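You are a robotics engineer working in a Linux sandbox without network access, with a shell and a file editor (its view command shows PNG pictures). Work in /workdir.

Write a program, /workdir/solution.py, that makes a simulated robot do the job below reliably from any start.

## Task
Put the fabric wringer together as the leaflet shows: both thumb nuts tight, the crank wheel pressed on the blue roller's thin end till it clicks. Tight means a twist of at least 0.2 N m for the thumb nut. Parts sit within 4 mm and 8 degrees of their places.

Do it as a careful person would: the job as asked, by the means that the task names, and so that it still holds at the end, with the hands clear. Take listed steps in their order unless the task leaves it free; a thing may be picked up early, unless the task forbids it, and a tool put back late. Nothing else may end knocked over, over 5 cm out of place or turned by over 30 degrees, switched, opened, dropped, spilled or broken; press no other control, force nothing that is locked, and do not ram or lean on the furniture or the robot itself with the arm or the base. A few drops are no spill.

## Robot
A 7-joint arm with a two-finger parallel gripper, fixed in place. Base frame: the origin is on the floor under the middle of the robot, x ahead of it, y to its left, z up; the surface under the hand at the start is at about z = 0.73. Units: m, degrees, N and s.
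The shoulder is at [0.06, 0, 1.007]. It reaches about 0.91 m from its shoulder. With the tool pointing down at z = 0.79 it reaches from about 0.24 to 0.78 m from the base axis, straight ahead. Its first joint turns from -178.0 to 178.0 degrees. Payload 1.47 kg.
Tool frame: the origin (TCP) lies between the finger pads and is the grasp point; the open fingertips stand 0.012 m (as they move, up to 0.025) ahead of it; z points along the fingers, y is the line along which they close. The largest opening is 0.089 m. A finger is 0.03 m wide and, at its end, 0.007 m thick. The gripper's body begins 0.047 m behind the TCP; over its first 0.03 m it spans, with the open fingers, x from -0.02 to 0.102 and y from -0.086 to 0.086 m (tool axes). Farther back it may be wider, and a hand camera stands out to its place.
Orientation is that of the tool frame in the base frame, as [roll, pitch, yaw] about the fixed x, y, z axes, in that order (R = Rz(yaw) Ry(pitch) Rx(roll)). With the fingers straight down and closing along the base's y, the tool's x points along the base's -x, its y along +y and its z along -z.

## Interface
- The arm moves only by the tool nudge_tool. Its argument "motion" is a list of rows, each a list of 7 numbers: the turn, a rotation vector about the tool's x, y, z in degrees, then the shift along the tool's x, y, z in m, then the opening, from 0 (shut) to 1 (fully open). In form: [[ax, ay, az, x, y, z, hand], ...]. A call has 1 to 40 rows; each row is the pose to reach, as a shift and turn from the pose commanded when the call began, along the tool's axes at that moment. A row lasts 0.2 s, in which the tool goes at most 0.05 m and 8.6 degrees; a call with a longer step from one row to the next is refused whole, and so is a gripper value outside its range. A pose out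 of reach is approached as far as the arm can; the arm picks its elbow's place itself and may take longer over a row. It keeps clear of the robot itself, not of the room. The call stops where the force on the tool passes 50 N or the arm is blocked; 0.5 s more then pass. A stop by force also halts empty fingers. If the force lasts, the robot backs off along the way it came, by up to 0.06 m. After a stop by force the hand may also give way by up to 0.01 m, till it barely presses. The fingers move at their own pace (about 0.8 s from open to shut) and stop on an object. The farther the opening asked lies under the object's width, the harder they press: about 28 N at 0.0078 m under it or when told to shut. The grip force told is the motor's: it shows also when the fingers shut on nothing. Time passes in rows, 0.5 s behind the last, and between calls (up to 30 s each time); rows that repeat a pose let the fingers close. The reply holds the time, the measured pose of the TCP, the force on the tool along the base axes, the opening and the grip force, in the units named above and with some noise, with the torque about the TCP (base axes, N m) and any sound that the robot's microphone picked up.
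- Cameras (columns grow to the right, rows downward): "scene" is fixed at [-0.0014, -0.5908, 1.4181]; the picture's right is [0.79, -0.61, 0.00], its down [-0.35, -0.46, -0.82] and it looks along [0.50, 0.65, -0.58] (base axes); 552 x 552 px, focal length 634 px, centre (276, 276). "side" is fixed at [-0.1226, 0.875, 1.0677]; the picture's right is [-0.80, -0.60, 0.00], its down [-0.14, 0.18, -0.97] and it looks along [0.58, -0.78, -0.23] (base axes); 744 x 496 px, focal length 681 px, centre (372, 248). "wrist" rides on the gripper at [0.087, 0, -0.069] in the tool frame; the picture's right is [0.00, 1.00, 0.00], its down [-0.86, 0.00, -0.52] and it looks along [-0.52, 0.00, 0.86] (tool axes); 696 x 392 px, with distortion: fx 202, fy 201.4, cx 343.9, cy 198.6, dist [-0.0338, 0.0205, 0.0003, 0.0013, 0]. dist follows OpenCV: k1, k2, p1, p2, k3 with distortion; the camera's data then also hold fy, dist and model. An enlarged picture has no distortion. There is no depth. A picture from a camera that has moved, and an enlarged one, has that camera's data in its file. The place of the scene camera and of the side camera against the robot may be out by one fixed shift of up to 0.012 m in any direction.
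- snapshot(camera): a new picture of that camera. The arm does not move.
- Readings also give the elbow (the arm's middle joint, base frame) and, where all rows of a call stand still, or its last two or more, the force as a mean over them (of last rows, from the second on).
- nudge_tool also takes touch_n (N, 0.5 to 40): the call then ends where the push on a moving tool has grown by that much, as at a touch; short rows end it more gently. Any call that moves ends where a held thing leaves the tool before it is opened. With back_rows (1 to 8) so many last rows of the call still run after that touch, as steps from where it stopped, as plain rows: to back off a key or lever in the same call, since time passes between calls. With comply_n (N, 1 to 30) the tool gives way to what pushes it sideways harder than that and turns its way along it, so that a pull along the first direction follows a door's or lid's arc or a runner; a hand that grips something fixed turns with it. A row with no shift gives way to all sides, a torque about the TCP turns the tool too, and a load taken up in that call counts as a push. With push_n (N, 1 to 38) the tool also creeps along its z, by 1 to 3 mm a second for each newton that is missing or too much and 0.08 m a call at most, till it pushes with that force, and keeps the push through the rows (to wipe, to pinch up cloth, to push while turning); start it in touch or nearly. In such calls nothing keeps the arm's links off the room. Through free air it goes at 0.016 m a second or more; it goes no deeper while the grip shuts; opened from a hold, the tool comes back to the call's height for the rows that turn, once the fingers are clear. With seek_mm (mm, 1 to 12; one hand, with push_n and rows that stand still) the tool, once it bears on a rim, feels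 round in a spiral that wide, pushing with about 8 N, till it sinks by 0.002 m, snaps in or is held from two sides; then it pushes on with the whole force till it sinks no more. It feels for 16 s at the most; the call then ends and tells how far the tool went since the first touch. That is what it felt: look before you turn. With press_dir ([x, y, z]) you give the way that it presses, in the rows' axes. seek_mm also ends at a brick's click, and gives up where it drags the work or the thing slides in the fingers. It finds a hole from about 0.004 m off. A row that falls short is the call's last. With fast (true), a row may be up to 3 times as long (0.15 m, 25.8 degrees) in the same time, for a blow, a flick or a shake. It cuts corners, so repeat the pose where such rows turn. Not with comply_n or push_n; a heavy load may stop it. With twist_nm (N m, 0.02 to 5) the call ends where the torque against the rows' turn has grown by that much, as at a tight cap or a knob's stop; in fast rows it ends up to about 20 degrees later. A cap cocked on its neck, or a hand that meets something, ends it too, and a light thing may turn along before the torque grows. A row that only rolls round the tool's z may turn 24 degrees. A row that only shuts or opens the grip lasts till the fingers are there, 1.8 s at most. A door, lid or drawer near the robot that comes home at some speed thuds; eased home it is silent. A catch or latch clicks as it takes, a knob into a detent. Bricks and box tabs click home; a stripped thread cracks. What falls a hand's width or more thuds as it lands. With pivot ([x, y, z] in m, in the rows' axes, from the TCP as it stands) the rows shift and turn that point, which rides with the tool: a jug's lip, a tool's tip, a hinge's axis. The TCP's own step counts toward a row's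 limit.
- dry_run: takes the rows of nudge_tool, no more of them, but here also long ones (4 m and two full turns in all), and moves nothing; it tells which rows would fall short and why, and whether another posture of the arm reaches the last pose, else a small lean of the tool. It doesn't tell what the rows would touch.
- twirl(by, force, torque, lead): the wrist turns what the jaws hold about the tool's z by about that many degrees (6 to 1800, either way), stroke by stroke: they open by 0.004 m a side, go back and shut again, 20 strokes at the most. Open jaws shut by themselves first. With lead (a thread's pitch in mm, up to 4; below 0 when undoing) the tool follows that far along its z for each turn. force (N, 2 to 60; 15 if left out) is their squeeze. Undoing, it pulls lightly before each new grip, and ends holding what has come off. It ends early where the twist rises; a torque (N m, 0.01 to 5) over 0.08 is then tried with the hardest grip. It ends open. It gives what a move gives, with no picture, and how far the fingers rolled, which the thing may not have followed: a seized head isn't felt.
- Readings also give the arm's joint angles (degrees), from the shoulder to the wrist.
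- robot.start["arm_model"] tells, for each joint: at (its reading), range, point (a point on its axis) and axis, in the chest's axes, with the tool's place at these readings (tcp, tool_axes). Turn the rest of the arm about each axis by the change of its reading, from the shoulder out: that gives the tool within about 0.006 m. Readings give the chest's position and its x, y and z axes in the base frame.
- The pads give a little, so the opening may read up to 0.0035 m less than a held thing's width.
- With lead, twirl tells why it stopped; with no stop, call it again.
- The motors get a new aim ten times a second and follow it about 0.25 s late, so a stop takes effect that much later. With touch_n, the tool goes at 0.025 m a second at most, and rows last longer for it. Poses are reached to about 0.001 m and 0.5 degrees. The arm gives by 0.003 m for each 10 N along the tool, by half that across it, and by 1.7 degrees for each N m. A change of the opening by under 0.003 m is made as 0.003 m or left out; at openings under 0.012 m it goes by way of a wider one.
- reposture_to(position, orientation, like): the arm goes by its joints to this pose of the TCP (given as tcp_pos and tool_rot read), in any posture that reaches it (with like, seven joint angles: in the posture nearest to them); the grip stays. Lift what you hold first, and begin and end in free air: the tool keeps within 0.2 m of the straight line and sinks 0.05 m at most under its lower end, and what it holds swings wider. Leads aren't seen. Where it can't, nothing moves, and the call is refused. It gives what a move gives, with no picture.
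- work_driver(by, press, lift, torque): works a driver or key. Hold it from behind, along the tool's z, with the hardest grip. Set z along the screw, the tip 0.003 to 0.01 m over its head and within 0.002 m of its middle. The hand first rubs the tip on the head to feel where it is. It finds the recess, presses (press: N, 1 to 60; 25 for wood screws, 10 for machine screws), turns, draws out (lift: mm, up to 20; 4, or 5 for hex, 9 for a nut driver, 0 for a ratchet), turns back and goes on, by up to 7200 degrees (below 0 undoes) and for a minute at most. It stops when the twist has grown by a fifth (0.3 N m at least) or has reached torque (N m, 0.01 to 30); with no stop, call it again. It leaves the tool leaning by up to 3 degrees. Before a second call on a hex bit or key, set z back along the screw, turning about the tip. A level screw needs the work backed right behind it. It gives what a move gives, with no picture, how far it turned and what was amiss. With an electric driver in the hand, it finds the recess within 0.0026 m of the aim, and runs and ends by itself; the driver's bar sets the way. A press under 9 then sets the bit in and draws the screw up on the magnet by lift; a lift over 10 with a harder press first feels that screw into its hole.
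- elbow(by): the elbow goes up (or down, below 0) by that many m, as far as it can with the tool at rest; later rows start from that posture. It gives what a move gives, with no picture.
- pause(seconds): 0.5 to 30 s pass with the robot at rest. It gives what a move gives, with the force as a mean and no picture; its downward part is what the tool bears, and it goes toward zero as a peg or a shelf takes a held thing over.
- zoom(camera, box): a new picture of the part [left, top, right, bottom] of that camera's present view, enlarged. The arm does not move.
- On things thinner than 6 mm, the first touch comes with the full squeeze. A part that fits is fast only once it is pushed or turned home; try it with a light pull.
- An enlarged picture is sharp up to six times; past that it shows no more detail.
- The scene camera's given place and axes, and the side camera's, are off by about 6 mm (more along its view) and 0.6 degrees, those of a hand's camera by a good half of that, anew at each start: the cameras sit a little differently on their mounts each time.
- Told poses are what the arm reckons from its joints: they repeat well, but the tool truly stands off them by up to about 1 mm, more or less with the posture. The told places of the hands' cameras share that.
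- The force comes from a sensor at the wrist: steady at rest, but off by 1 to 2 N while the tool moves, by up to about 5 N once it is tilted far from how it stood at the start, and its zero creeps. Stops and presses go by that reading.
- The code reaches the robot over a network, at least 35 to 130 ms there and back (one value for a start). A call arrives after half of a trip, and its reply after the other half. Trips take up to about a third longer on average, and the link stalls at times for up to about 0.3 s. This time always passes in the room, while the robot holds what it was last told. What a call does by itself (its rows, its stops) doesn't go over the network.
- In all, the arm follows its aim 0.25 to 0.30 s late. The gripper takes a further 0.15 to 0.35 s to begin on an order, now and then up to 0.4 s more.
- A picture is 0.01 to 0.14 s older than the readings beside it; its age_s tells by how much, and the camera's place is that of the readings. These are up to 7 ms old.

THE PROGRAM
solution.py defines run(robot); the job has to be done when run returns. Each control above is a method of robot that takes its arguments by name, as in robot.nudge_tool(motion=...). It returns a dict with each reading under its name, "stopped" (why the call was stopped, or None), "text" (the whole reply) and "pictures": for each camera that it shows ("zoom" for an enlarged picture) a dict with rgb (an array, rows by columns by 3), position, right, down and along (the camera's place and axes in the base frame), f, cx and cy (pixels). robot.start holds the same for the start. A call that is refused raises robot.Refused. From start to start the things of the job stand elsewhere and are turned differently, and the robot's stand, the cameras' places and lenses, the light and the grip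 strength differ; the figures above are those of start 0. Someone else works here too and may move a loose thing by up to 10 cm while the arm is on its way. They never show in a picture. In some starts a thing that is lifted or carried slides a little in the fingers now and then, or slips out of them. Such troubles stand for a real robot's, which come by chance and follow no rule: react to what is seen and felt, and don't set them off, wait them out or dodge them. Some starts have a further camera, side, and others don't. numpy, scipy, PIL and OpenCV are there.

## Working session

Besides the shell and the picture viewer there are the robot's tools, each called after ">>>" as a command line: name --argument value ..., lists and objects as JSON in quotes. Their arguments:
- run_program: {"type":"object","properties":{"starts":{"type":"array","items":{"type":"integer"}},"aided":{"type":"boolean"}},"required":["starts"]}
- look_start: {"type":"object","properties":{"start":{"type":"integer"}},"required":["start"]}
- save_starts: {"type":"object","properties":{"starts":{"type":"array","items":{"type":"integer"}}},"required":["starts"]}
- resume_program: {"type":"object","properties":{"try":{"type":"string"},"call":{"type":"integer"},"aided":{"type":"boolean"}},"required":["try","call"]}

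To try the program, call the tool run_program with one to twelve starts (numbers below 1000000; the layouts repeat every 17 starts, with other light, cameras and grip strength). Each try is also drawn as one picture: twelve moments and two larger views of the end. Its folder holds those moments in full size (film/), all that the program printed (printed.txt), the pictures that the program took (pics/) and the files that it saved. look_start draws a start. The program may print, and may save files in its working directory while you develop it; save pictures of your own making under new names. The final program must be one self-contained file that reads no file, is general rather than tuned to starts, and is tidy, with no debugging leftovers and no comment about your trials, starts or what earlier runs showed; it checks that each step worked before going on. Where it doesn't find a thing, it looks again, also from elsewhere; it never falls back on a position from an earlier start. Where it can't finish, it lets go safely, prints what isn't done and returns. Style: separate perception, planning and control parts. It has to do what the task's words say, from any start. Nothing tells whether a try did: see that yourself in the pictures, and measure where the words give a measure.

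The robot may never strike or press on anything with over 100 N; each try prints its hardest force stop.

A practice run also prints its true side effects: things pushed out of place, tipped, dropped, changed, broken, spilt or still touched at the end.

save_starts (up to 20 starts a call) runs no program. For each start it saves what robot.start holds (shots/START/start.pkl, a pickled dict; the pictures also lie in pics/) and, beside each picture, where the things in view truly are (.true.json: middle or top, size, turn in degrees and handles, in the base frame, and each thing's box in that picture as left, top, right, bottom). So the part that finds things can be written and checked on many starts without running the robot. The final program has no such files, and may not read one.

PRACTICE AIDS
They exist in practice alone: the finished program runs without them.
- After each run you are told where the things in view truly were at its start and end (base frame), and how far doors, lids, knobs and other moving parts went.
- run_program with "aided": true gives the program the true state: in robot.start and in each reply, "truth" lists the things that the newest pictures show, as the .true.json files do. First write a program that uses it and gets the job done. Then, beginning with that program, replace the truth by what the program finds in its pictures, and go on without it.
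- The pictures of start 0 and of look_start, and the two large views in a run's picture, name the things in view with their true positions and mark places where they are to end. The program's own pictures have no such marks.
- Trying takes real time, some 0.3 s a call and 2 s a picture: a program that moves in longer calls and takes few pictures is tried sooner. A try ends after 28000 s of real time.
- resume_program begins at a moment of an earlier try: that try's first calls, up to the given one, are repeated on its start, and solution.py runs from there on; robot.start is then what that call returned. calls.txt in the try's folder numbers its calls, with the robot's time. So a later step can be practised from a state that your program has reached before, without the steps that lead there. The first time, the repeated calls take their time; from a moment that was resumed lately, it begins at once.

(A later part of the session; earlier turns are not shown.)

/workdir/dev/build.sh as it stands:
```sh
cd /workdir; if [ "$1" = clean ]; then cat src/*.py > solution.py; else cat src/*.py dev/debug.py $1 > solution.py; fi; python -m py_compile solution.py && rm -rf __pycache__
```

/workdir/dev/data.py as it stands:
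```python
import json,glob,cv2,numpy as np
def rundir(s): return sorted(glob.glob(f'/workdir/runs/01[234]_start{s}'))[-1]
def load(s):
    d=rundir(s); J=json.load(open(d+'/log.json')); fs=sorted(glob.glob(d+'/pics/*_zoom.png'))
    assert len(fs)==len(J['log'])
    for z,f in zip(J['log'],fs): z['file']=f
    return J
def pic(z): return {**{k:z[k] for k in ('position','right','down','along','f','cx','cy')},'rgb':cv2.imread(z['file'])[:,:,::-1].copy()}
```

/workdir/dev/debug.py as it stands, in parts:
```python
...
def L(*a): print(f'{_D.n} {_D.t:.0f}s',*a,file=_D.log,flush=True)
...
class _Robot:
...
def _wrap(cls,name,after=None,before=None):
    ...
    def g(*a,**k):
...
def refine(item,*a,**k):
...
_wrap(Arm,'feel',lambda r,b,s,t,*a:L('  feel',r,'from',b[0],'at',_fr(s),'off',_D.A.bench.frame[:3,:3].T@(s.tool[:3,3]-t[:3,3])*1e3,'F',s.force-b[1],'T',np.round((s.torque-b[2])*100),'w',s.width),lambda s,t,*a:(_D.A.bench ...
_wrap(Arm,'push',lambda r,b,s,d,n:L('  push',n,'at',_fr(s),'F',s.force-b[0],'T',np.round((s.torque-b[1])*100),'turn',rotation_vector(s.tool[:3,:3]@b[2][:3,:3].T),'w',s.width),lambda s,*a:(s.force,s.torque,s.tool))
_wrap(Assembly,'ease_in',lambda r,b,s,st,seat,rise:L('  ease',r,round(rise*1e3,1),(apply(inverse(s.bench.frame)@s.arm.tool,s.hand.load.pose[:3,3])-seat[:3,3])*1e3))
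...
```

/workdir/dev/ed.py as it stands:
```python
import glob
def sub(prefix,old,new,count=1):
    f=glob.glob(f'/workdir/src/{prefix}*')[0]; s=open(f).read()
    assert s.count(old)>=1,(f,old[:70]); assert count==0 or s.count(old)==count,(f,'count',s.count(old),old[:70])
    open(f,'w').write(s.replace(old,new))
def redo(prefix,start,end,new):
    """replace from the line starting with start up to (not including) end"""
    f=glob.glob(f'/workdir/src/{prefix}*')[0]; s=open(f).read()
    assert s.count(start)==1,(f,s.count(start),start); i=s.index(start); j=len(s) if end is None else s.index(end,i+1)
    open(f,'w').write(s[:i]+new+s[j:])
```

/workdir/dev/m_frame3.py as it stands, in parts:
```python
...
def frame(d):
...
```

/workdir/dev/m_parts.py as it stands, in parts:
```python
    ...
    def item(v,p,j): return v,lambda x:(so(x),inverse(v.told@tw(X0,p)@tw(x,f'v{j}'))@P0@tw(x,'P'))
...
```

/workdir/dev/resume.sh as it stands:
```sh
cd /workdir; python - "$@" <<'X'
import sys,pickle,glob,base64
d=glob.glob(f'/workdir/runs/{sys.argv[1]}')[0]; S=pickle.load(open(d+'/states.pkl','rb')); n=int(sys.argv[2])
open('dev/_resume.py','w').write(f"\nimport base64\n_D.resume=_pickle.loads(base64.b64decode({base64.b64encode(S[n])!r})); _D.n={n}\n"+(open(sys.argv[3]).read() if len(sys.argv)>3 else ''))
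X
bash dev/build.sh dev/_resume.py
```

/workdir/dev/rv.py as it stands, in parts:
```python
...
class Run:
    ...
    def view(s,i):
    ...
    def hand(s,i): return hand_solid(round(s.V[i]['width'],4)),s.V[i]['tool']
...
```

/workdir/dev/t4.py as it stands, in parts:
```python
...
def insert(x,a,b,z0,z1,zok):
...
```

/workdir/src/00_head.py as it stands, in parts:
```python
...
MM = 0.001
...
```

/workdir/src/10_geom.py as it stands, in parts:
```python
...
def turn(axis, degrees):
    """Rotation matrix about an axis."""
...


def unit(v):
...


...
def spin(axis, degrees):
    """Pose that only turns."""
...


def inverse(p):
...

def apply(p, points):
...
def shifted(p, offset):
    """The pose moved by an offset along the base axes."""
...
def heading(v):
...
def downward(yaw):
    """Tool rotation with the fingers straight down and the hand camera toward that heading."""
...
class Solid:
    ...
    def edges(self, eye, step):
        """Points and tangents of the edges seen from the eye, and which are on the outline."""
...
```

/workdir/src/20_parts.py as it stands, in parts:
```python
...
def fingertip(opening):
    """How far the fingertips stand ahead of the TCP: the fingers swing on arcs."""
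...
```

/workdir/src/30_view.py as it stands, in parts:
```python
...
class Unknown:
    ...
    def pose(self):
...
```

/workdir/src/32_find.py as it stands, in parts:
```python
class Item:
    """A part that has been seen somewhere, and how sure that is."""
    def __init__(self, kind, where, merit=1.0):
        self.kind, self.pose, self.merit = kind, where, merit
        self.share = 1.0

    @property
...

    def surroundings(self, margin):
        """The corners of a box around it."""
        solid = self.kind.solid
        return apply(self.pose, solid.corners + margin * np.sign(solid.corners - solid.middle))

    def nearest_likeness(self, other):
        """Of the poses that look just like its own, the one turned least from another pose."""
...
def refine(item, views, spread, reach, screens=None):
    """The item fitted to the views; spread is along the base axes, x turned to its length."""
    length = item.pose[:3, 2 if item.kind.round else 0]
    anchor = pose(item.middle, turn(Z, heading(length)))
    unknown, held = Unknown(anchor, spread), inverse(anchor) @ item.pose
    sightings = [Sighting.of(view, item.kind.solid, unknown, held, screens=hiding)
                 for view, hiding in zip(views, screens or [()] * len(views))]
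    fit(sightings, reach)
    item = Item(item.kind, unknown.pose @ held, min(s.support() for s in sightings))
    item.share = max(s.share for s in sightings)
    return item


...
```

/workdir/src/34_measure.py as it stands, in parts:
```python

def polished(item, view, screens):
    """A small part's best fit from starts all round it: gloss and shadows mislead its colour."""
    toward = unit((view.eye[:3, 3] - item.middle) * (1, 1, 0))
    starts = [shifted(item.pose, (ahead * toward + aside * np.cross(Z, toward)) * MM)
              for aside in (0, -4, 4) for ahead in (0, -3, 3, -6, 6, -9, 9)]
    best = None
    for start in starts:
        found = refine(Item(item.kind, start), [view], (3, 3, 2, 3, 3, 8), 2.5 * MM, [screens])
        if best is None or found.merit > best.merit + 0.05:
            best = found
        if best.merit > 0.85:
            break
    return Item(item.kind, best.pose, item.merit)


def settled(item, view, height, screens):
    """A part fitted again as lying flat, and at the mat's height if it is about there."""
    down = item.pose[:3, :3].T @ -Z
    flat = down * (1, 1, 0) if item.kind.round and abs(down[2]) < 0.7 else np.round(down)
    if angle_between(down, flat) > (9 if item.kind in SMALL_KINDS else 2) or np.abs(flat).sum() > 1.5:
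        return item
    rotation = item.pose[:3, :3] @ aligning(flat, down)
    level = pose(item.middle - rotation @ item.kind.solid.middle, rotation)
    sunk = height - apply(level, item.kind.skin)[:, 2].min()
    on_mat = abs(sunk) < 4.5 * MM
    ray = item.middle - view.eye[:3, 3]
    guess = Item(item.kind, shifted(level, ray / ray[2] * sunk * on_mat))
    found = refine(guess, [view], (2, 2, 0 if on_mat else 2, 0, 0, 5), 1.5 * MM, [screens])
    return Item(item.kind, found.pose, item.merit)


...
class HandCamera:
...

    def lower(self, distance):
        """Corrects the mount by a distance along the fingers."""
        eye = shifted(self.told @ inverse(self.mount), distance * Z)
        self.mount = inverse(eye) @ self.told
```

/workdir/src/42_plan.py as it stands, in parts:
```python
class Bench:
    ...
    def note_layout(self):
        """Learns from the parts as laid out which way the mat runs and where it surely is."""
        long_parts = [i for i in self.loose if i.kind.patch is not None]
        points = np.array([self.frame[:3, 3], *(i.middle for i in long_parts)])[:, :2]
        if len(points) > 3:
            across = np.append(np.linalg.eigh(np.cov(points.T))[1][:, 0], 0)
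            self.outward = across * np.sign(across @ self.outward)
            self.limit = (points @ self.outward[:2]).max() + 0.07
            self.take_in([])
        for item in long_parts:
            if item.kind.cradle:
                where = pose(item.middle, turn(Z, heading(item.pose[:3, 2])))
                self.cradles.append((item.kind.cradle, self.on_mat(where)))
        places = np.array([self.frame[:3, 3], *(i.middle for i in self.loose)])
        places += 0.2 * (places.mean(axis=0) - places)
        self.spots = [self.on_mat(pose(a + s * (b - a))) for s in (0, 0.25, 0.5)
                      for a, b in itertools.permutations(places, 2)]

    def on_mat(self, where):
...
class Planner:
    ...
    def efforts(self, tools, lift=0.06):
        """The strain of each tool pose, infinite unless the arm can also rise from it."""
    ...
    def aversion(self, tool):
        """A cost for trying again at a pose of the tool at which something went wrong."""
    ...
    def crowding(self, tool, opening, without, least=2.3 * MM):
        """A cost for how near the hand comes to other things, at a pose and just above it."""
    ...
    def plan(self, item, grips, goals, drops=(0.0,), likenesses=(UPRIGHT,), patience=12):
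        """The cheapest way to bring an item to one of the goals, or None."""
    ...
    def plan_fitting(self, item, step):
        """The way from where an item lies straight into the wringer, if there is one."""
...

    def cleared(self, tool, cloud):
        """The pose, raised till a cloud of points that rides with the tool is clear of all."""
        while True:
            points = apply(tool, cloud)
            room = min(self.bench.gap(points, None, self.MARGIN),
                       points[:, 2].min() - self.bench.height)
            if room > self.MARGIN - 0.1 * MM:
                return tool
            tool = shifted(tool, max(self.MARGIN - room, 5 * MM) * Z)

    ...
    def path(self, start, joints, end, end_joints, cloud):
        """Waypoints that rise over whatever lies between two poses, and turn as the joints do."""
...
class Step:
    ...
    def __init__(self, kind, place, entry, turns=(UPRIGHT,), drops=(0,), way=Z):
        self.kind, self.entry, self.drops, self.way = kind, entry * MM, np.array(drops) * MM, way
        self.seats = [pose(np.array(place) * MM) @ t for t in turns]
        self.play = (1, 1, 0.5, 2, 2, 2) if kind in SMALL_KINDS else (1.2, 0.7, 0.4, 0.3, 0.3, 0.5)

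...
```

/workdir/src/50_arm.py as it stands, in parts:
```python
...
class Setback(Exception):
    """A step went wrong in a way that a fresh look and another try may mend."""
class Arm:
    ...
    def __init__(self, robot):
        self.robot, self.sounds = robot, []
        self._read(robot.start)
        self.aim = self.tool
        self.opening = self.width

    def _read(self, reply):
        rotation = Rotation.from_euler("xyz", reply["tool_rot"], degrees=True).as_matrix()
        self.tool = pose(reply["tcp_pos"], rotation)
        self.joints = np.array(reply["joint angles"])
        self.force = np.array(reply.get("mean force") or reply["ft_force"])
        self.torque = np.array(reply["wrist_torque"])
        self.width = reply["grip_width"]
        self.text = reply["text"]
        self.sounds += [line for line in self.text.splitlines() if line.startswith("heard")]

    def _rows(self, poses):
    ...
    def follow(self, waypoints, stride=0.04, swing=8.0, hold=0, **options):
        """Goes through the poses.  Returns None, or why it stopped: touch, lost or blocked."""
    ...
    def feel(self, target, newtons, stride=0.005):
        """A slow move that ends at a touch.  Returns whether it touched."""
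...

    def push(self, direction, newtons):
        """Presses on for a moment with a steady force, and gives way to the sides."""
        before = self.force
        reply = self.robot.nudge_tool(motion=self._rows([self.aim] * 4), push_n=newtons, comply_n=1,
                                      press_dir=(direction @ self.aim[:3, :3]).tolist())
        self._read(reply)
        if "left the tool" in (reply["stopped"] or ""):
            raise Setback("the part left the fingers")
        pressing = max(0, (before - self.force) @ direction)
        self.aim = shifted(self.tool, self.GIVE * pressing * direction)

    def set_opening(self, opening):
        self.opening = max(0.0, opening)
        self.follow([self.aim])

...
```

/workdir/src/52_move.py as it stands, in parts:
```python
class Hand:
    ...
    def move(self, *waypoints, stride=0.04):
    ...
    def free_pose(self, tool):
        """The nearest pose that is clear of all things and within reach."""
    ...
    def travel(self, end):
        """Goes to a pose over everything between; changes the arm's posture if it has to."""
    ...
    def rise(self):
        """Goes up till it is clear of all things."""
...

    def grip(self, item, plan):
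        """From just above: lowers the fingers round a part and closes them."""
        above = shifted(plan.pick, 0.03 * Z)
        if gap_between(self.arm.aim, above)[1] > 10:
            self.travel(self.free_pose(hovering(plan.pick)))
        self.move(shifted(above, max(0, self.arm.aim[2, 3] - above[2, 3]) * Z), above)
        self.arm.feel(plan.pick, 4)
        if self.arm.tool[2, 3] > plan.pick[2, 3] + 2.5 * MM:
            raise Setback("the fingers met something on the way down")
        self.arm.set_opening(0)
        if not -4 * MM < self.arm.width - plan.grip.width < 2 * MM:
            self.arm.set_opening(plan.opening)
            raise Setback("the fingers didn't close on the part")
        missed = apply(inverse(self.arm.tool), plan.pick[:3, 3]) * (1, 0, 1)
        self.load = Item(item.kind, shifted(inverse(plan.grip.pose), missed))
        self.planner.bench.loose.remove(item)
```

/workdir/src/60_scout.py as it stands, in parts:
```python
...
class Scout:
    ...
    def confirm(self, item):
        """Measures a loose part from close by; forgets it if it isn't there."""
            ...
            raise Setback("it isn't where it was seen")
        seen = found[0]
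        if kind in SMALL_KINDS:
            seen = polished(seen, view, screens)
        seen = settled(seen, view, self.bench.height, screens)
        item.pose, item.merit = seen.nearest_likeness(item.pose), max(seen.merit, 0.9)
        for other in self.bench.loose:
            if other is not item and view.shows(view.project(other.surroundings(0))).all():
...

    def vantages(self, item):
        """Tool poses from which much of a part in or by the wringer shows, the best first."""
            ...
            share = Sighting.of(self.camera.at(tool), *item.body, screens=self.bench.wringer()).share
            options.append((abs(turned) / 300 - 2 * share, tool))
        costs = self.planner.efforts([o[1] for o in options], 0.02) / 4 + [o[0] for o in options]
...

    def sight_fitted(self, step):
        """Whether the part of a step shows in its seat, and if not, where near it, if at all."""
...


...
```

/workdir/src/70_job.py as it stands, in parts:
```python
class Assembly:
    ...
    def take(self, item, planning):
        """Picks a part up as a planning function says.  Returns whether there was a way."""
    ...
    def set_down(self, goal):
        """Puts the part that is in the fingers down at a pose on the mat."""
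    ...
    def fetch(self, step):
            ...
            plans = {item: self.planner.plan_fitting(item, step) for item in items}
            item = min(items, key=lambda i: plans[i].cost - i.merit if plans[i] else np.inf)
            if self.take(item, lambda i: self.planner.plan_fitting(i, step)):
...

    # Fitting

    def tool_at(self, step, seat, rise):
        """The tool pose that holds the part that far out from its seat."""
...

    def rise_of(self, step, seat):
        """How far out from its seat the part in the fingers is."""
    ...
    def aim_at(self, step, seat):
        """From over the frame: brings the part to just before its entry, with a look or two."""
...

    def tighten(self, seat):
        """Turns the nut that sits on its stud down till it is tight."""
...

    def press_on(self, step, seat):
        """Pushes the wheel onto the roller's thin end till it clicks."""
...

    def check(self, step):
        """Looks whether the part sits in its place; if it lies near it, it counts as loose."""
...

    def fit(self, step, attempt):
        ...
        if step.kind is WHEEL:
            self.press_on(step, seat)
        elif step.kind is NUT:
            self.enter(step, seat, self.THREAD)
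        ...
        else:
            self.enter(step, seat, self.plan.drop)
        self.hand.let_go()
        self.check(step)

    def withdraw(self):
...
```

```bash
cd /workdir && cat > /tmp/e.py <<'EOF'
import sys; sys.path.insert(0,'dev')
from ed import *
sub('32','''        self.share = 1.0
''','''        self.share, self.seen_closely = 1.0, False
''')
redo('34','def polished(','def settled(','''def polished(item, view, screens):
    """The best fit from many starts: gloss and shadows mislead, and a long part may be propped."""
    if item.kind in SMALL_KINDS:
        toward = unit((view.eye[:3, 3] - item.middle) * (1, 1, 0))
        starts = [shifted(item.pose, (ahead * toward + aside * np.cross(Z, toward)) * MM)
                  for aside in (0, -4, 4) for ahead in (0, -3, 3, -6, 6, -9, 9)]
        best, spread, reach = None, (3, 3, 2, 3, 3, 8), 2.5 * MM
    else:
        anchor, rolls = item.anchor(), (0,) if item.kind.round else (0, -18, 18)
        starts = [anchor @ spin(Y, pitch) @ spin(X, roll) @ inverse(anchor) @ item.pose
                  for roll in rolls for pitch in (0, -7, 7, -14, 14)]
        best = refine(item, [view], (2, 2, 2, 0, 0, 1), 2 * MM, [screens])
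        spread, reach = (6, 6, 8, 0 if item.kind.round else 4, 4, 3), 7 * MM
    for start in starts:
        if best and best.merit > 0.85:
            break
        found = refine(Item(item.kind, start), [view], spread, reach, [screens])
        if best is None or found.merit > best.merit + (0.05 if item.kind in SMALL_KINDS else 0.1):
            best = found
    return Item(item.kind, best.pose, item.merit)


''')
sub('32','''    def surroundings(self, margin):''','''    def anchor(self):
        """A level pose at its middle, with x along its length."""
        return pose(self.middle, turn(Z, heading(self.pose[:3, 2 if self.kind.round else 0])))

    def surroundings(self, margin):''')
sub('32','''    length = item.pose[:3, 2 if item.kind.round else 0]
    anchor = pose(item.middle, turn(Z, heading(length)))
    unknown''','''    anchor = item.anchor()
    unknown''')
sub('42','''        for item in long_parts:
            if item.kind.cradle:
                where = pose(item.middle, turn(Z, heading(item.pose[:3, 2])))
                self.cradles.append((item.kind.cradle, self.on_mat(where)))
''','''        self.cradles = [(i.kind.cradle, self.on_mat(i.anchor())) for i in long_parts if i.kind.cradle]
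''')
sub('60','''        seen = found[0]
        if kind in SMALL_KINDS:
            seen = polished(seen, view, screens)
        seen = settled(seen, view, self.bench.height, screens)
        item.pose, item.merit = seen.nearest_likeness(item.pose), max(seen.merit, 0.9)
''','''        seen = settled(polished(found[0], view, screens), view, self.bench.height, screens)
        item.pose, item.merit = seen.nearest_likeness(item.pose), max(seen.merit, 0.9)
        item.seen_closely = True
''')
sub('60','''            options.append((abs(turned) / 300 - 2 * share, tool))''','''            options.append((abs(turned) / 300 + inward / 10 - 2 * share, tool))''')
sub('60','''    def sight_fitted(self, step):''','''    def inspect(self, item):
        """Goes to where a loose part shows well, and measures it."""
        for tool in self.vantages(item)[:1]:
            self.hand.travel(tool)
        self.confirm(item)

    def sight_fitted(self, step):''')
sub('42','''    def cleared(self, tool, cloud):''','''    def plan_dragging(self, item):
        """Where the shut fingers press on a hemmed-in part, and the way to draw it out, or None."""
        outline = apply(item.pose, item.kind.skin)
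        central = outline[np.hypot(*(outline - item.middle)[:, :2].T) < 0.016]
        top = item.middle * (1, 1, 0) + (central[:, 2].max() + fingertip(0)) * Z
        here, options = self.bench.gap(outline, item), []
        for yaw in range(0, 360, 15):
            way = 0.04 * turn(Z, yaw) @ X
            gaps = [self.bench.gap(outline + share * way, item) for share in (0.2, 0.4, 0.7, 1)]
            if min(gaps) > min(here, 4 * MM) - MM:
                astray = min(np.hypot(*(item.middle + way - s[:3, 3])[:2]) for s in self.bench.spots)
                options.append((astray / 3 - gaps[-1] - min(gaps), way))
        for _, way in sorted(options, key=lambda option: option[0]):
            tools = [pose(top, downward(heading(way) + yaw)) for yaw in (0, 180, 90, -90)]
            costs = self.efforts(tools) + (0, 0, 1, 1) + [
                self.aversion(t) + sum(self.crowding(shifted(t, share * way), 0, item)
                                       for share in (0, 0.5, 1)) for t in tools]
            if np.isfinite(costs.min()):
                return tools[costs.argmin()], way
        return None

    def cleared(self, tool, cloud):''')
sub('52','''    def grip(self, item, plan):''','''    def drag(self, item, tool, way):
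        """Draws a part along the table, with the shut fingers pressing on its top."""
        self.arm.opening = 0.0
        self.travel(self.free_pose(shifted(tool, 0.03 * Z)))
        self.move(shifted(tool, (self.arm.aim[2, 3] - tool[2, 3]) * Z), shifted(tool, 8 * MM * Z))
        if self.arm.feel(shifted(tool, -0.018 * Z), 3, 0.003):
            self.arm.follow([shifted(self.arm.aim, way)], stride=0.004, push_n=5)
            item.pose = shifted(item.pose, 0.75 * way)
        item.seen_closely = False
        self.rise()

    def grip(self, item, plan):''')
redo('70','''            item = min(items, key=lambda i: plans''','''    # Fitting''','''            item = min(items, key=lambda i: (plans[i].cost if plans[i] else 100) - i.merit)
            if not plans[item] and not item.seen_closely:
                self.scout.inspect(item)
            if self.take(item, lambda i: self.planner.plan_fitting(i, step)):
                return
            if kind in SMALL_KINDS and self.take(item, self.planner.plan_shifting):
                self.set_down(self.plan.goal)
            elif dragging := self.planner.plan_dragging(item):
                self.aims = [dragging[0]]
                self.hand.drag(item, *dragging)
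            else:
                item.seen_closely = False
                raise Setback("the hand can't get at it")
        raise Setback("it doesn't come to lie so that it can be fitted")

''')
redo('50','    def push(self','    def set_opening','''    def push(self, direction, newtons, seek=0):
        """Presses on with a steady force, and gives way to the sides or feels round for a hole."""
        before, manner = self.force, {"seek_mm": seek / MM} if seek else {"comply_n": 1}
        reply = self.robot.nudge_tool(motion=self._rows([self.aim] * 4), push_n=newtons,
                                      press_dir=(direction @ self.aim[:3, :3]).tolist(), **manner)
        self._read(reply)
        if "left the tool" in (reply["stopped"] or ""):
            raise Setback("the part left the fingers")
        pressing = max(0, (before - self.force) @ direction)
        self.aim = shifted(self.tool, self.GIVE * pressing * direction)

    def true_up(self):
        """Takes out most of the small miss between the commanded pose and the measured one."""
        miss = np.clip(self.aim[:3, 3] - self.tool[:3, 3], -MM, MM)
        self.follow([shifted(self.aim, 0.7 * miss)])

''')
redo('70','    def lower(self','    def tighten','''    def lower(self, step, seat, rise, newtons=4):
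        """Goes straight on till the part is that far out from its seat, or meets something."""
        way = self.bench.frame[:3, :3] @ step.way
        target = shifted(self.arm.aim, (rise - self.rise_of(step, seat)) * way)
        self.arm.feel(target, newtons, 0.003)

    def back_off(self, step, seat, rise):
        way = self.bench.frame[:3, :3] @ step.way
        self.hand.move(shifted(self.arm.aim, (rise - self.rise_of(step, seat)) * way), stride=0.005)

    def ease_in(self, step, seat, rise):
        """Takes the part in to a depth, guided by the edges.  Returns whether it got there."""
        self.lower(step, seat, rise - 2 * MM)
        for newtons, seek in step.nudges:
            if self.rise_of(step, seat) > rise:
                self.arm.push(self.bench.frame[:3, :3] @ -step.way, newtons, seek)
        return self.rise_of(step, seat) < rise

    def enter(self, step, seat, stop):
        """Gets the part past its entry and on till it is that far out from its seat."""
        across = np.cross(step.way, Y), Y
        for number, offset in enumerate(self.OFFSETS):
            aimed, start = shifted(seat, offset @ across), max(step.entry, stop) + 4 * MM
            if number:
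                self.aim_at(step, seat)
            self.hand.move(self.tool_at(step, aimed, start), stride=0.005)
            self.arm.true_up()
            stages = sorted({max(step.entry - 8 * MM, stop + 2 * MM), stop + 2 * MM}, reverse=True)
            if all(self.ease_in(step, seat, rise) for rise in stages):
                return
            self.back_off(step, seat, start)
        self.set_down(self.origin)
        raise Setback("it doesn't go into its place")

''')
redo('70','    def press_on','    def check','''    def press_home(self, step, seat):
        """Pushes the wheel along the roller's thin end till it clicks, and evens out the play."""
        for newtons in (4, 5, 5, 5, 5):
            if not self.arm.clicked:
                self.lower(step, seat, -0.016, newtons)
        if not self.arm.clicked:
            self.back_off(step, seat, step.entry + 4 * MM)
            raise Setback("it doesn't click")
        self.back_off(step, seat, 0)

''')
sub('70','''            self.press_on(step, seat)
''','''            self.arm.clicked = False
            self.enter(step, seat, step.entry - 8 * MM)
            self.press_home(step, seat)
''')
sub('70','''            self.enter(step, seat, self.plan.drop)
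''','''            self.enter(step, seat, self.plan.drop)
            if self.plan.drop == 0:
                self.arm.push(-Z, 5)
''')
sub('50','self.robot, self.sounds = robot, []','self.robot, self.clicked = robot, False')
sub('50','''        self.sounds += [line for line in self.text.splitlines() if line.startswith("heard")]
''','''        heard = [line for line in self.text.splitlines() if line.startswith("heard")]
        self.clicked |= any("snap" in line or "click" in line for line in heard)
''')
sub('42','''        self.play = (1, 1''','''        self.nudges = [(7, 4 * MM)] if kind in (NUT, WHEEL) else [(6, 0), (9, 0), (12, 0)]
        self.play = (1, 1''')
EOF
python /tmp/e.py && sed -i "s/_wrap(Arm,'push',lambda r,b,s,d,n:L('  push',n,/_wrap(Arm,'push',lambda r,b,s,d,n,k=0:L('  push',n,k,s.text.split('stopped')[-1][:150].replace('\\\\n',' ') if k else '',/" dev/debug.py && cat >> dev/debug.py <<'EOF'
_wrap(Hand,'drag',lambda r,b,s,i,t,w:L(' drag',i.kind.name,w*1e3))
_wrap(Scout,'inspect',None,lambda s,i:L(' inspect',i.kind.name))
_wrap(Assembly,'set_down',None,lambda s,g:L(' set_down',g[:3,3]*1e3))
EOF
bash dev/resume.sh 023_start15 194 && tail -3 runs/023_start15/log.txt | cut -c1-200; grep STEP runs/023_start15/log.txt | tail -12
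```

```text
197 328s SETBACK the hand can't get at it ['fit', 'fetch']
197 328s STEP pressure block 8
197 328s SETBACK the hand can't get at it ['fit', 'fetch']
83 142s STEP bearing 3
106 181s STEP blue roller 1
126 216s STEP white roller 1
161 270s STEP pressure block 1
182 300s STEP pressure block 1
191 318s STEP pressure block 2
194 321s STEP pressure block 3
197 328s STEP pressure block 4
197 328s STEP pressure block 5
197 328s STEP pressure block 6
197 328s STEP pressure block 7
197 328s STEP pressure block 8
```

>>> resume_program --try "023_start15" --call 194 --aided true

```text
start 15: the program ran to its end; ended at 1064 s after 236 calls; force stops 0; side effects: none; picture: runs/026_start15/film.png
truly, at the start (base frame, m): wringer frame middle [0.402, 0.501, 0.819], turned -45.0 degrees; drip pan middle [0.593, 0.225, 0.747], turned -45.0 degrees; blue drive roller middle [0.186, 0.702, 0.764], turned -135.0 degrees; white roller middle [0.23, 0.76, 0.764], turned -135.0 degrees; top bar middle [0.108, 0.639, 0.745], turned -45.0 degrees; brass bearing middle [0.269, 0.356, 0.748], turned 133.0 degrees; pressure block middle [0.296, 0.32, 0.752], turned 166.0 degrees; red spring middle [0.126, 0.461, 0.749], turned -169.0 degrees; guide rod middle [0.632, 0.306, 0.757], turned 45.0 degrees; brass bearing middle [0.36, 0.26, 0.748], turned -53.0 degrees; pressure block middle [0.269, 0.487, 0.752], turned 128.0 degrees; red spring middle [0.419, 0.319, 0.749], turned 9.0 degrees; guide rod middle [0.665, 0.34, 0.757], turned 45.0 degrees; thumb nut middle [0.313, 0.454, 0.746], turned -58.0 degrees; thumb nut middle [0.486, 0.197, 0.746], turned -45.0 degrees; crank wheel middle [0.55, 0.126, 0.767], turned -45.0 degrees
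truly, at the end (base frame, m): wringer frame middle [0.402, 0.501, 0.819], turned -45.0 degrees; drip pan middle [0.402, 0.501, 0.76], turned 135.0 degrees; blue drive roller middle [0.408, 0.494, 0.791], turned -135.0 degrees; white roller middle [0.402, 0.501, 0.827], turned -135.0 degrees; top bar middle [0.401, 0.501, 0.879], turned -45.0 degrees; brass bearing middle [0.328, 0.576, 0.775], turned -45.0 degrees; pressure block middle [0.476, 0.427, 0.847], turned 135.0 degrees; red spring middle [0.327, 0.574, 0.862], turned 149.0 degrees; guide rod middle [0.434, 0.532, 0.809], turned -135.0 degrees; brass bearing middle [0.476, 0.427, 0.775], turned -45.0 degrees; pressure block middle [0.327, 0.575, 0.847], turned -45.0 degrees; red spring middle [0.476, 0.428, 0.862], turned 31.0 degrees; guide rod middle [0.374, 0.464, 0.814], turned -177.0 degrees; thumb nut middle [0.315, 0.563, 0.892], turned 169.0 degrees; thumb nut middle [0.488, 0.439, 0.892], turned -45.0 degrees; crank wheel middle [0.506, 0.395, 0.791], turned -135.0 degrees
The wringer is assembled.
real 1417 cpu 99
```

```bash
cd /workdir && grep -v "find\|  frame\|  load" runs/026_start15/log.txt | cut -c1-180 | sed -n 1,200p
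```

```text
195 0s STEP pressure block 1
198 328s survey wheel93 bar91 nut87 spring87 nut86 rod66 rod65 block61 spring57
201 336s  confirm pressure block pic1 [0.3 0.2 0.1][ 1.3 -0.4  0. ] up 1.0 z 0.0 true[ 0.3  0.9 -0.1] tilt0
202 336s   dry would fall short: row 18, 19 (row 18: the arm would meet the robot's body; short by 0.0 m and 17.0 degrees; another posture of the arm reaches the last pose)
204 344s   reposture [  75.4  -11.7   -2.6  114.1   -0.7   77.4 -145.9]
206 347s  confirm pressure block pic2 [ 0.6 -1.1 -0. ][-0.  -0.  -0.1] up 1.0 z 0.0 true[-0.1 -0.3 -0.1] tilt0
206 347s  pick pressure block cost 2.0 tilt 0 0 drop 2 open 28 [  74.   27.   -2.  102.    1.   51. -147.]
208 351s   feel False from [ 0.4 -0.4 -0.5] at [-151.9  -86.5   29.4] off [ 0.2 -0.2 -0.1] F [ 0.1 -0.4 -0.2] T [5. 0. 1.] w 0.0281
220 368s   feel True from [-0.2  0.3 -0.8] at [-106.6    1.2  162.5] off [-0.3  0.1  7.6] F [-0.4 -0.5  0.1] T [0. 1. 0.] w 0.0213
221 369s   push 6 0  at [-106.5    0.6  162. ] F [-1.  -1.3  4.1] T [-1. -6. -1.] turn [ 0.2 -0.2 -0. ] w 0.0213
222 371s   push 9 0  at [-106.2   -0.6  154.8] F [ 0.6  0.8 -0.2] T [6. 4. 0.] turn [-0.1  0.1  0. ] w 0.0213
222 371s   ease True 30.7 [-0.1 -1.6 29.4]
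223 374s   feel False from [0. 0. 0.] at [-105.9   -0.5  127.9] off [0.3 0.1 0.5] F [ 1.2  1.7 -4.3] T [ 0. -5.  0.] w 0.0213
223 374s   ease True 4.0 [ 0.2 -1.5  2.5]
229 380s  fitted pressure block True None pic6:0.81/0.79 true[-1.1 -0.2 -0.4] tilt0
229 380s STEP spring 1
232 388s  confirm spring pic7 [-1.1  0.7 -0. ][0.3 0.4 0. ] up 1.0 z 0.0 true[-0.3  1.  -0.1] tilt0
232 388s  pick spring cost 0.4 tilt 0 0 drop 5 open 30 [ 82.  14. -42. 124.  12.  46.   3.]
234 391s   feel False from [ 0.1 -1.   0.9] at [ 140.  -117.9   40.9] off [-0.4 -0.6  0.9] F [ 0.3 -0.3  0.1] T [4. 5. 1.] w 0.0281
245 404s   feel False from [-0.1 -0.8  0.5] at [104.6  -0.6 164.9] off [ 0.  -0.7  0.3] F [-0.4  0.2  0.3] T [-3. -6.  0.] w 0.0135
245 404s   ease True 12.7 [ 0.2  0.  10.5]
246 405s   feel False from [ 0.  -0.7  0.3] at [104.5  -0.5 159.1] off [-0.1 -0.6  0.5] F [ 0.1 -0.3 -0.1] T [ 5.  1. -1.] w 0.0135
246 405s   ease True 6.5 [0.2 0.1 4.7]
252 411s  fitted spring True None pic11:0.89/0.89 true[-0.5  1.8 -1.3] tilt0
252 411s STEP spring 1
255 420s  confirm spring pic12 [ 1.4  1.3 -0.4][ 0.3 -0.1  0. ] up 1.0 z 0.0 true[-0.3  1.  -0.1] tilt0
255 420s  pick spring cost 0.4 tilt 0 0 drop 5 open 30 [ 99.   8. -18. 127.   4.  45.  -0.]
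257 423s   feel False from [-0.6  0.  -0.1] at [-168.  -222.9   39.7] off [-0.7 -0.   0.6] F [-0.3 -0.1 -0.3] T [ 2. -5. -1.] w 0.0296
268 436s   feel False from [-0.3 -0.4  0.1] at [-105.7    0.5  164.9] off [ 0.  -0.2  0.5] F [ 0.1  0.2 -0.2] T [-2.  0.  1.] w 0.0135
268 436s   ease True 12.7 [ 0.  -0.  11.1]
269 437s   feel False from [ 0.  -0.2  0.5] at [-105.6    0.7  158.1] off [ 0.2 -0.1  0.4] F [ 0.1 -0.2  0.2] T [2. 2. 0.] w 0.0135
269 437s   ease True 6.5 [0.2 0.1 4.3]
275 443s  fitted spring True None pic16:0.88/0.90 true[-1.2 -0.3 -1.3] tilt0
275 443s STEP top bar 1
278 452s  confirm top bar pic17 [-0.2 -0.9 -0.5][ 0.  0. -0.] up 1.0 z 0.0 true[-1.2  1.  -0.1] tilt0
278 452s  pick top bar cost 0.5 tilt 0 0 drop 0 open 72 [ 91.  41.  -8.  80.   5.  59. -52.]
280 456s   feel False from [-0.1  0.2  0.6] at [-305.1 -108.6   23.4] off [0.1 0.7 0.7] F [0.2 0.3 0. ] T [-4.  2.  1.] w 0.072
291 471s   feel False from [-0.6  0.5  0.5] at [ -1.   -0.6 174.3] off [ 0.1 -0.3  0.4] F [ 0.5 -0.7 -0.2] T [ 1. -3.  2.] w 0.0559
291 471s   ease True 18.0 [ 0.7 -0.2 15.9]
292 473s   feel False from [ 0.1 -0.3  0.4] at [ -1.   -0.1 158.8] off [0.1 0.2 0.8] F [ 0.9 -0.3  0.8] T [11.  3. -4.] w 0.0559
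292 473s   ease True 2.0 [0.6 0.3 0.4]
293 474s   push 5 0  at [ -1.   -0.1 158.4] F [-0.9 -0.1  2.9] T [-10.   4.   5.] turn [ 0.2 -0.1  0.1] w 0.0559
298 482s  fitted top bar True None pic21:0.88/0.59 true[-0.7  1.  -0.7] tilt0
298 482s STEP thumb nut 1
301 490s  confirm thumb nut pic22 [ 0.4 -0.5  0.5][ 0.4 -0.3 -0. ] up 1.0 z 0.0 true[ 0.7  0.9 -0.6] tilt0
301 490s  pick thumb nut cost 0.4 tilt 0 0 drop 0 open 44 [ 63.  13. -39. 126.  12.  44. -14.]
303 494s   feel False from [ 0.7 -0.7 -1. ] at [ 274.2 -156.9   26.6] off [ 0.4 -0.8 -0.6] F [ 0.2  0.2 -0.2] T [-2.  4.  0.] w 0.0445
314 509s   feel True from [ 0.5 -0.1 -0.3] at [104.   17.3 185. ] off [ 0.4 -0.3  5.8] F [-0.3 -0.2  0.3] T [0. 0. 1.] w 0.0255
315 518s   ! nudge_tool stopped in row 4: it sank and bears again, or is held from two sides; the commanded pose is now the measured one
315 518s   push 7 0.004  in row 4: it sank and bears again, or is held from two sides; the commanded pose is now the measured one at [104.1  16.5 177.9] F [0.4 0.1 6. ] T [ 2. -3. 
315 518s   ease True 8.0 [-0.1 -0.6  5. ]
318 584s   twirl False [104.5  18.  178. ] : 1080.0 strokes: 7
319 645s   twirl False [104.2  19.2 176. ] : 880.0 strokes: 6
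320 680s   ! twirl the twist at the wrist rose to the torque asked for
320 680s   twirl True [104.5  18.7 175.7] : 221.0 strokes: 4 stopped: th
325 685s  fitted thumb nut True None pic26:0.94/0.90 true[-0.4  1.3 -1.8] tilt0
325 685s STEP thumb nut 1
328 694s  confirm thumb nut pic27 [-0.4 -0.1  0.9][0.6 0.8 0. ] up 1.0 z 0.0 true[-0.8 -0.1 -0.6] tilt0
328 694s  pick thumb nut cost 1.2 tilt 0 0 drop 0 open 44 [  23.   24.   42.  114.  -22.   50. -124.]
330 698s   feel False from [ 0.3 -0.9 -0.3] at [-29.6 -94.9  27.1] off [ 0.3 -0.3  0.5] F [ 0.1 -0.2  0. ] T [2. 4. 0.] w 0.0432
341 714s   feel True from [ 0.5 -0.9 -0.1] at [-105.7  -17.9  187.2] off [ 0.1 -0.7  7.1] F [0.  0.3 0.7] T [-6.  0.  0.] w 0.0273
342 717s   ! nudge_tool stopped in row 4: it sank and bears again, or is held from two sides; the commanded pose is now the measured one
342 717s   push 7 0.004  in row 4: it sank and bears again, or is held from two sides; the commanded pose is now the measured one at [-104.7  -18.5  179.8] F [-0.2 -1.1  4.2] T [12
342 717s   ease True 8.0 [ 0.7 -0.5  5.8]
345 784s   twirl False [-104.5  -18.3  179.7] : 1070.0 strokes: 7
346 845s   twirl False [-105.   -18.3  177.3] : 900.0 strokes: 6
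347 881s   ! twirl the twist at the wrist rose to the torque asked for
347 881s   twirl True [-105.2  -17.9  176.3] : 220.0 strokes: 4 stopped: th
352 886s  fitted thumb nut True None pic31:0.89/0.88 true[-0.4  0.5 -1.1] tilt0
352 886s STEP guide rod 1
355 925s  confirm guide rod pic32 [-0.1  1.   1.1][-0.1 -0.   0. ] up 0.0 z 17.7 true[0.8 0.2 0.2] tilt90
355 925s  pick guide rod cost 3.5 tilt 0 12 drop 22 open 28 [30. 42. -2. 76.  2. 62. 72.]
357 928s   feel False from [-0.8  0.  -0.8] at [299.6  26.1  37.3] off [-0.1  0.9 -0.7] F [ 0.4  0.  -0.1] T [0. 3. 1.] w 0.0273
369 947s   feel False from [ 0.3  0.5 -0.3] at [  0.2  53.3 113.1] off [0.2 0.3 0.5] F [ 0.3  0.1 -0.4] T [-3.  5. -1.] w 0.0117
369 947s   ease True 24.0 [ 0.   0.1 22.8]
375 956s  fitted guide rod True None pic36:0.72/0.59 true[-0.3  0.4 -0.8] tilt90
375 956s STEP guide rod 1
378 984s  confirm guide rod pic37 [-0.1  0.8  0.8][-0.3 -0.  -0. ] up 0.0 z 18.0 true[ 0.1  0.4 -0.1] tilt90
378 984s  pick guide rod cost 2.4 tilt 0 15 drop 22 open 28 [ 36.  56. -14.  53.  12.  72.  69.]
380 987s   feel False from [ 0.1  0.1 -1.1] at [298.4  73.1  37.8] off [-0.5  0.3 -0.9] F [0.1 0.1 0.5] T [ 0.  2. -1.] w 0.0281
392 1006s   feel False from [-0.1  0.9 -0.4] at [  2.1 -54.1 110.9] off [ 0.2 -0.5 -0.5] F [0.1 0.3 0.4] T [-4.  3.  0.] w 0.0117
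392 1006s   ease True 24.0 [ 0.2 -0.8 21.9]
401 1014s  fitted guide rod True None pic41:0.57/0.75 pic42:0.64/0.53 true[ 4.  -4.3  3.8] tilt88
401 1014s STEP crank wheel 1
402 1014s   dry would fall short: row 19, 20 (row 19: joint 2, 7 at its end (1 is at the shoulder); short by 0.007 m and 86.0 degrees; another posture of the arm reaches the la
404 1021s   reposture [  6.2  -2.5  -4.5 110.5  34.1 100.8  49.5]
406 1025s  confirm crank wheel pic43 [-2.9  2.5  1.2][ 0.2  0.7 -0. ] up 1.0 z 0.0 true[ 1.1 -0.9 12.5] tilt0
406 1025s  pick crank wheel cost 1.2 tilt 45 45 drop 0 open 72 [-3. 44. -1. 81. 31. 90. 36.]
408 1028s   feel False from [-0.4  0.5 -0.1] at [ 374.9 -160.    31.6] off [-0.2  0.5  0.1] F [0.  0.2 0.1] T [-1. -1.  1.] w 0.0715
412 1032s   dry would fall short: row 27, 28 (row 27: joint 7 at its end (1 is at the shoulder); short by 0.001 m and 53.0 degrees; another posture of the arm reaches the last 
414 1039s   reposture [  32.    -7.8   -1.9  118.4   42.8   85.2 -113.7]
421 1049s   feel False from [ 0.2  0.  -0.5] at [160.1  -0.9  57. ] off [-0.7 -0.1 -0.3] F [-0.3  0.   0.1] T [-1. -4. -1.] w 0.0556
421 1049s   ease True 11.0 [ 8.1 -0.4 -0.2]
422 1051s   ! nudge_tool stopped in row 6: the force on the tool changed by as much as was asked; the commanded pose now lies on the row's line, as far along as the tool got heard:
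422 1051s   feel True from [-0.7 -0.1 -0.3] at [151.6  -1.1  57.1] off [14.9 -0.3 -0.2] F [ 0.2 -0.4 -0.3] T [-1.  0.  0.] w 0.0556
428 1060s  fitted crank wheel True None pic47:0.81/0.40 true[ 7.3 -8.5 -2. ] tilt90
```

View /workdir/runs/026_start15/film.png

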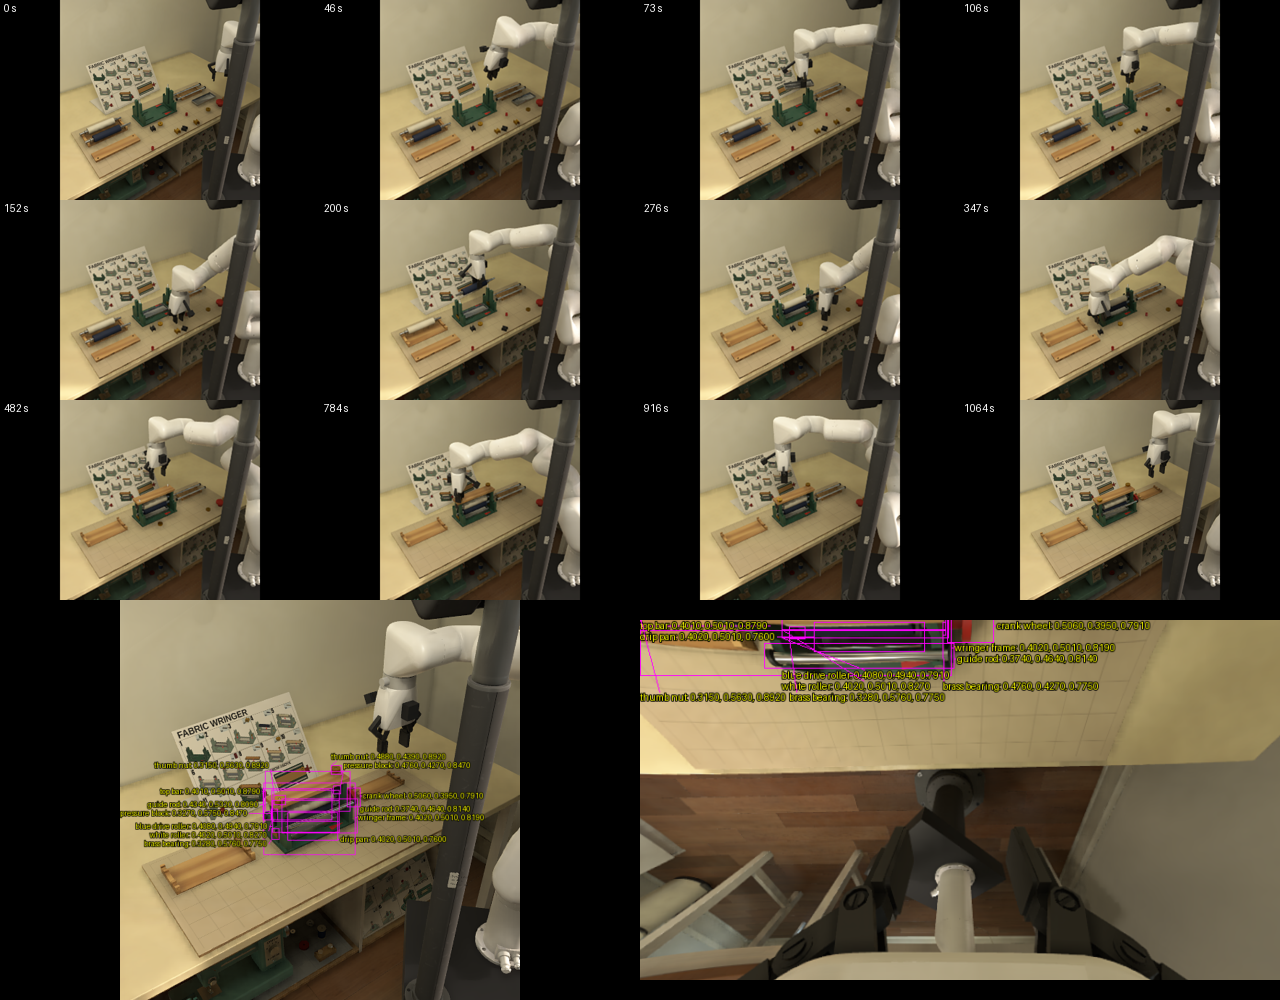

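```bash
cd /workdir && awk '$1>=376 && $1<=401' runs/026_start15/log.txt | cut -c1-180; sed -n 1,200p dev/lib.py | cut -c1-200 | head -50
```

```text
378 984s   find rod70
378 984s  confirm guide rod pic37 [-0.1  0.8  0.8][-0.3 -0.  -0. ] up 0.0 z 18.0 true[ 0.1  0.4 -0.1] tilt90
378 984s  pick guide rod cost 2.4 tilt 0 15 drop 22 open 28 [ 36.  56. -14.  53.  12.  72.  69.]
380 987s   feel False from [ 0.1  0.1 -1.1] at [298.4  73.1  37.8] off [-0.5  0.3 -0.9] F [0.1 0.1 0.5] T [ 0.  2. -1.] w 0.0281
382 989s   load pic38 0.68 [1.2 0.4 0. ][-0.   0.1 -0.1] true[-1.4 -0.4  0. ] tilt90
387 1000s   load pic39 0.76 [ 0.  -0.1 -1.1][ 0.  -0.6 -0.1] true[-4.9 -0.3  0.8] tilt90
387 1000s   frame pic39 0.77 [ 0.1  1.3 -1.1][ 0.   0.  -0.2]
389 1003s   load pic40 0.77 [-0.  0.  0.][ 0.  -0.  -0.1] true[-4.4 -0.4  1. ] tilt89
389 1003s   frame pic40 0.63 [-0.1 -0.4  0.9][0.  0.  0.1]
392 1006s   feel False from [-0.1  0.9 -0.4] at [  2.1 -54.1 110.9] off [ 0.2 -0.5 -0.5] F [0.1 0.3 0.4] T [-4.  3.  0.] w 0.0117
392 1006s   ease True 24.0 [ 0.2 -0.8 21.9]
398 1012s   frame pic41 0.69 [-0.4 -0.6  0.4][ 0.  0. -0.]
401 1014s   frame pic42 0.84 [-0.2  0.4  0.2][0. 0. 0.]
401 1014s  fitted guide rod True None pic41:0.57/0.75 pic42:0.64/0.53 true[ 4.  -4.3  3.8] tilt88
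401 1014s STEP crank wheel 1
import sys,glob,time,pickle,json; sys.path.insert(0,'/workdir/dev')
for _f in sorted(glob.glob('/workdir/src/*.py')): exec(compile(open(_f).read(),_f,'exec'))
from data import *
np.set_printoptions(precision=2,suppress=True,linewidth=170)
KIND={'wringer frame':FRAME,'drip pan':PAN,'blue drive roller':BLUE_ROLLER,'white roller':WHITE_ROLLER,'top bar':BAR,'brass bearing':BEARING,'pressure block':BLOCK,'red spring':SPRING,'guide rod':ROD,
def truepose(t):
    k=KIND[t['name']]
    if k in(BLUE_ROLLER,WHITE_ROLLER,ROD): R=turn(Z,t['yaw']+90)@turn(Y,90)
    else: R=turn(Z,t['yaw'])
    mid=k.solid.middle.copy()
    if k is FRAME: mid[2]=0.08
    return pose(np.array(t['centre'])-R@mid,R)
def overlay(view,sightings,gain=1.2):
    im=np.clip(view.rgb[:,:,::-1]*float(gain),0,255).astype(np.uint8).copy()
    for s in sightings:
        for p in s.trace()[1]:
            x,y=int(p[0]),int(p[1])
            if 1<=x<im.shape[1] and 0<=y<im.shape[0]: im[y,x]=(255,0,255); im[y,x-1]=(255,255,255)
    return im
def sheet(ims,cols,out='/workdir/dev/m.png',scale=1):
    if scale!=1: ims=[cv2.resize(i,None,fx=scale,fy=scale,interpolation=cv2.INTER_AREA) for i in ims]
    H=max(i.shape[0] for i in ims); W=max(i.shape[1] for i in ims); M=np.zeros(((len(ims)+cols-1)//cols*H,cols*W,3),np.uint8)
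    for k,i in enumerate(ims): M[k//cols*H:k//cols*H+i.shape[0],k%cols*W:k%cols*W+i.shape[1]]=i if i.ndim==3 else i[...,None]
    cv2.imwrite(out,M)
def label(im,t): cv2.putText(im,str(t),(3,14),0,.5,(255,255,0),1); return im
```

```bash
cd /workdir && cat > /tmp/v.py <<'EOF'
exec(open('/workdir/dev/rv.py').read())
R=Run('026_start15')
ims=[cv2.imread(R.files[i]) for i in (39,40,41,42)]
cv2.imwrite('dev/m.png',np.clip(np.vstack([np.hstack(ims[:2]),np.hstack(ims[2:])])*1.5,0,255).astype(np.uint8))
EOF
OMP_NUM_THREADS=1 python /tmp/v.py
```

```text
(no output)
```

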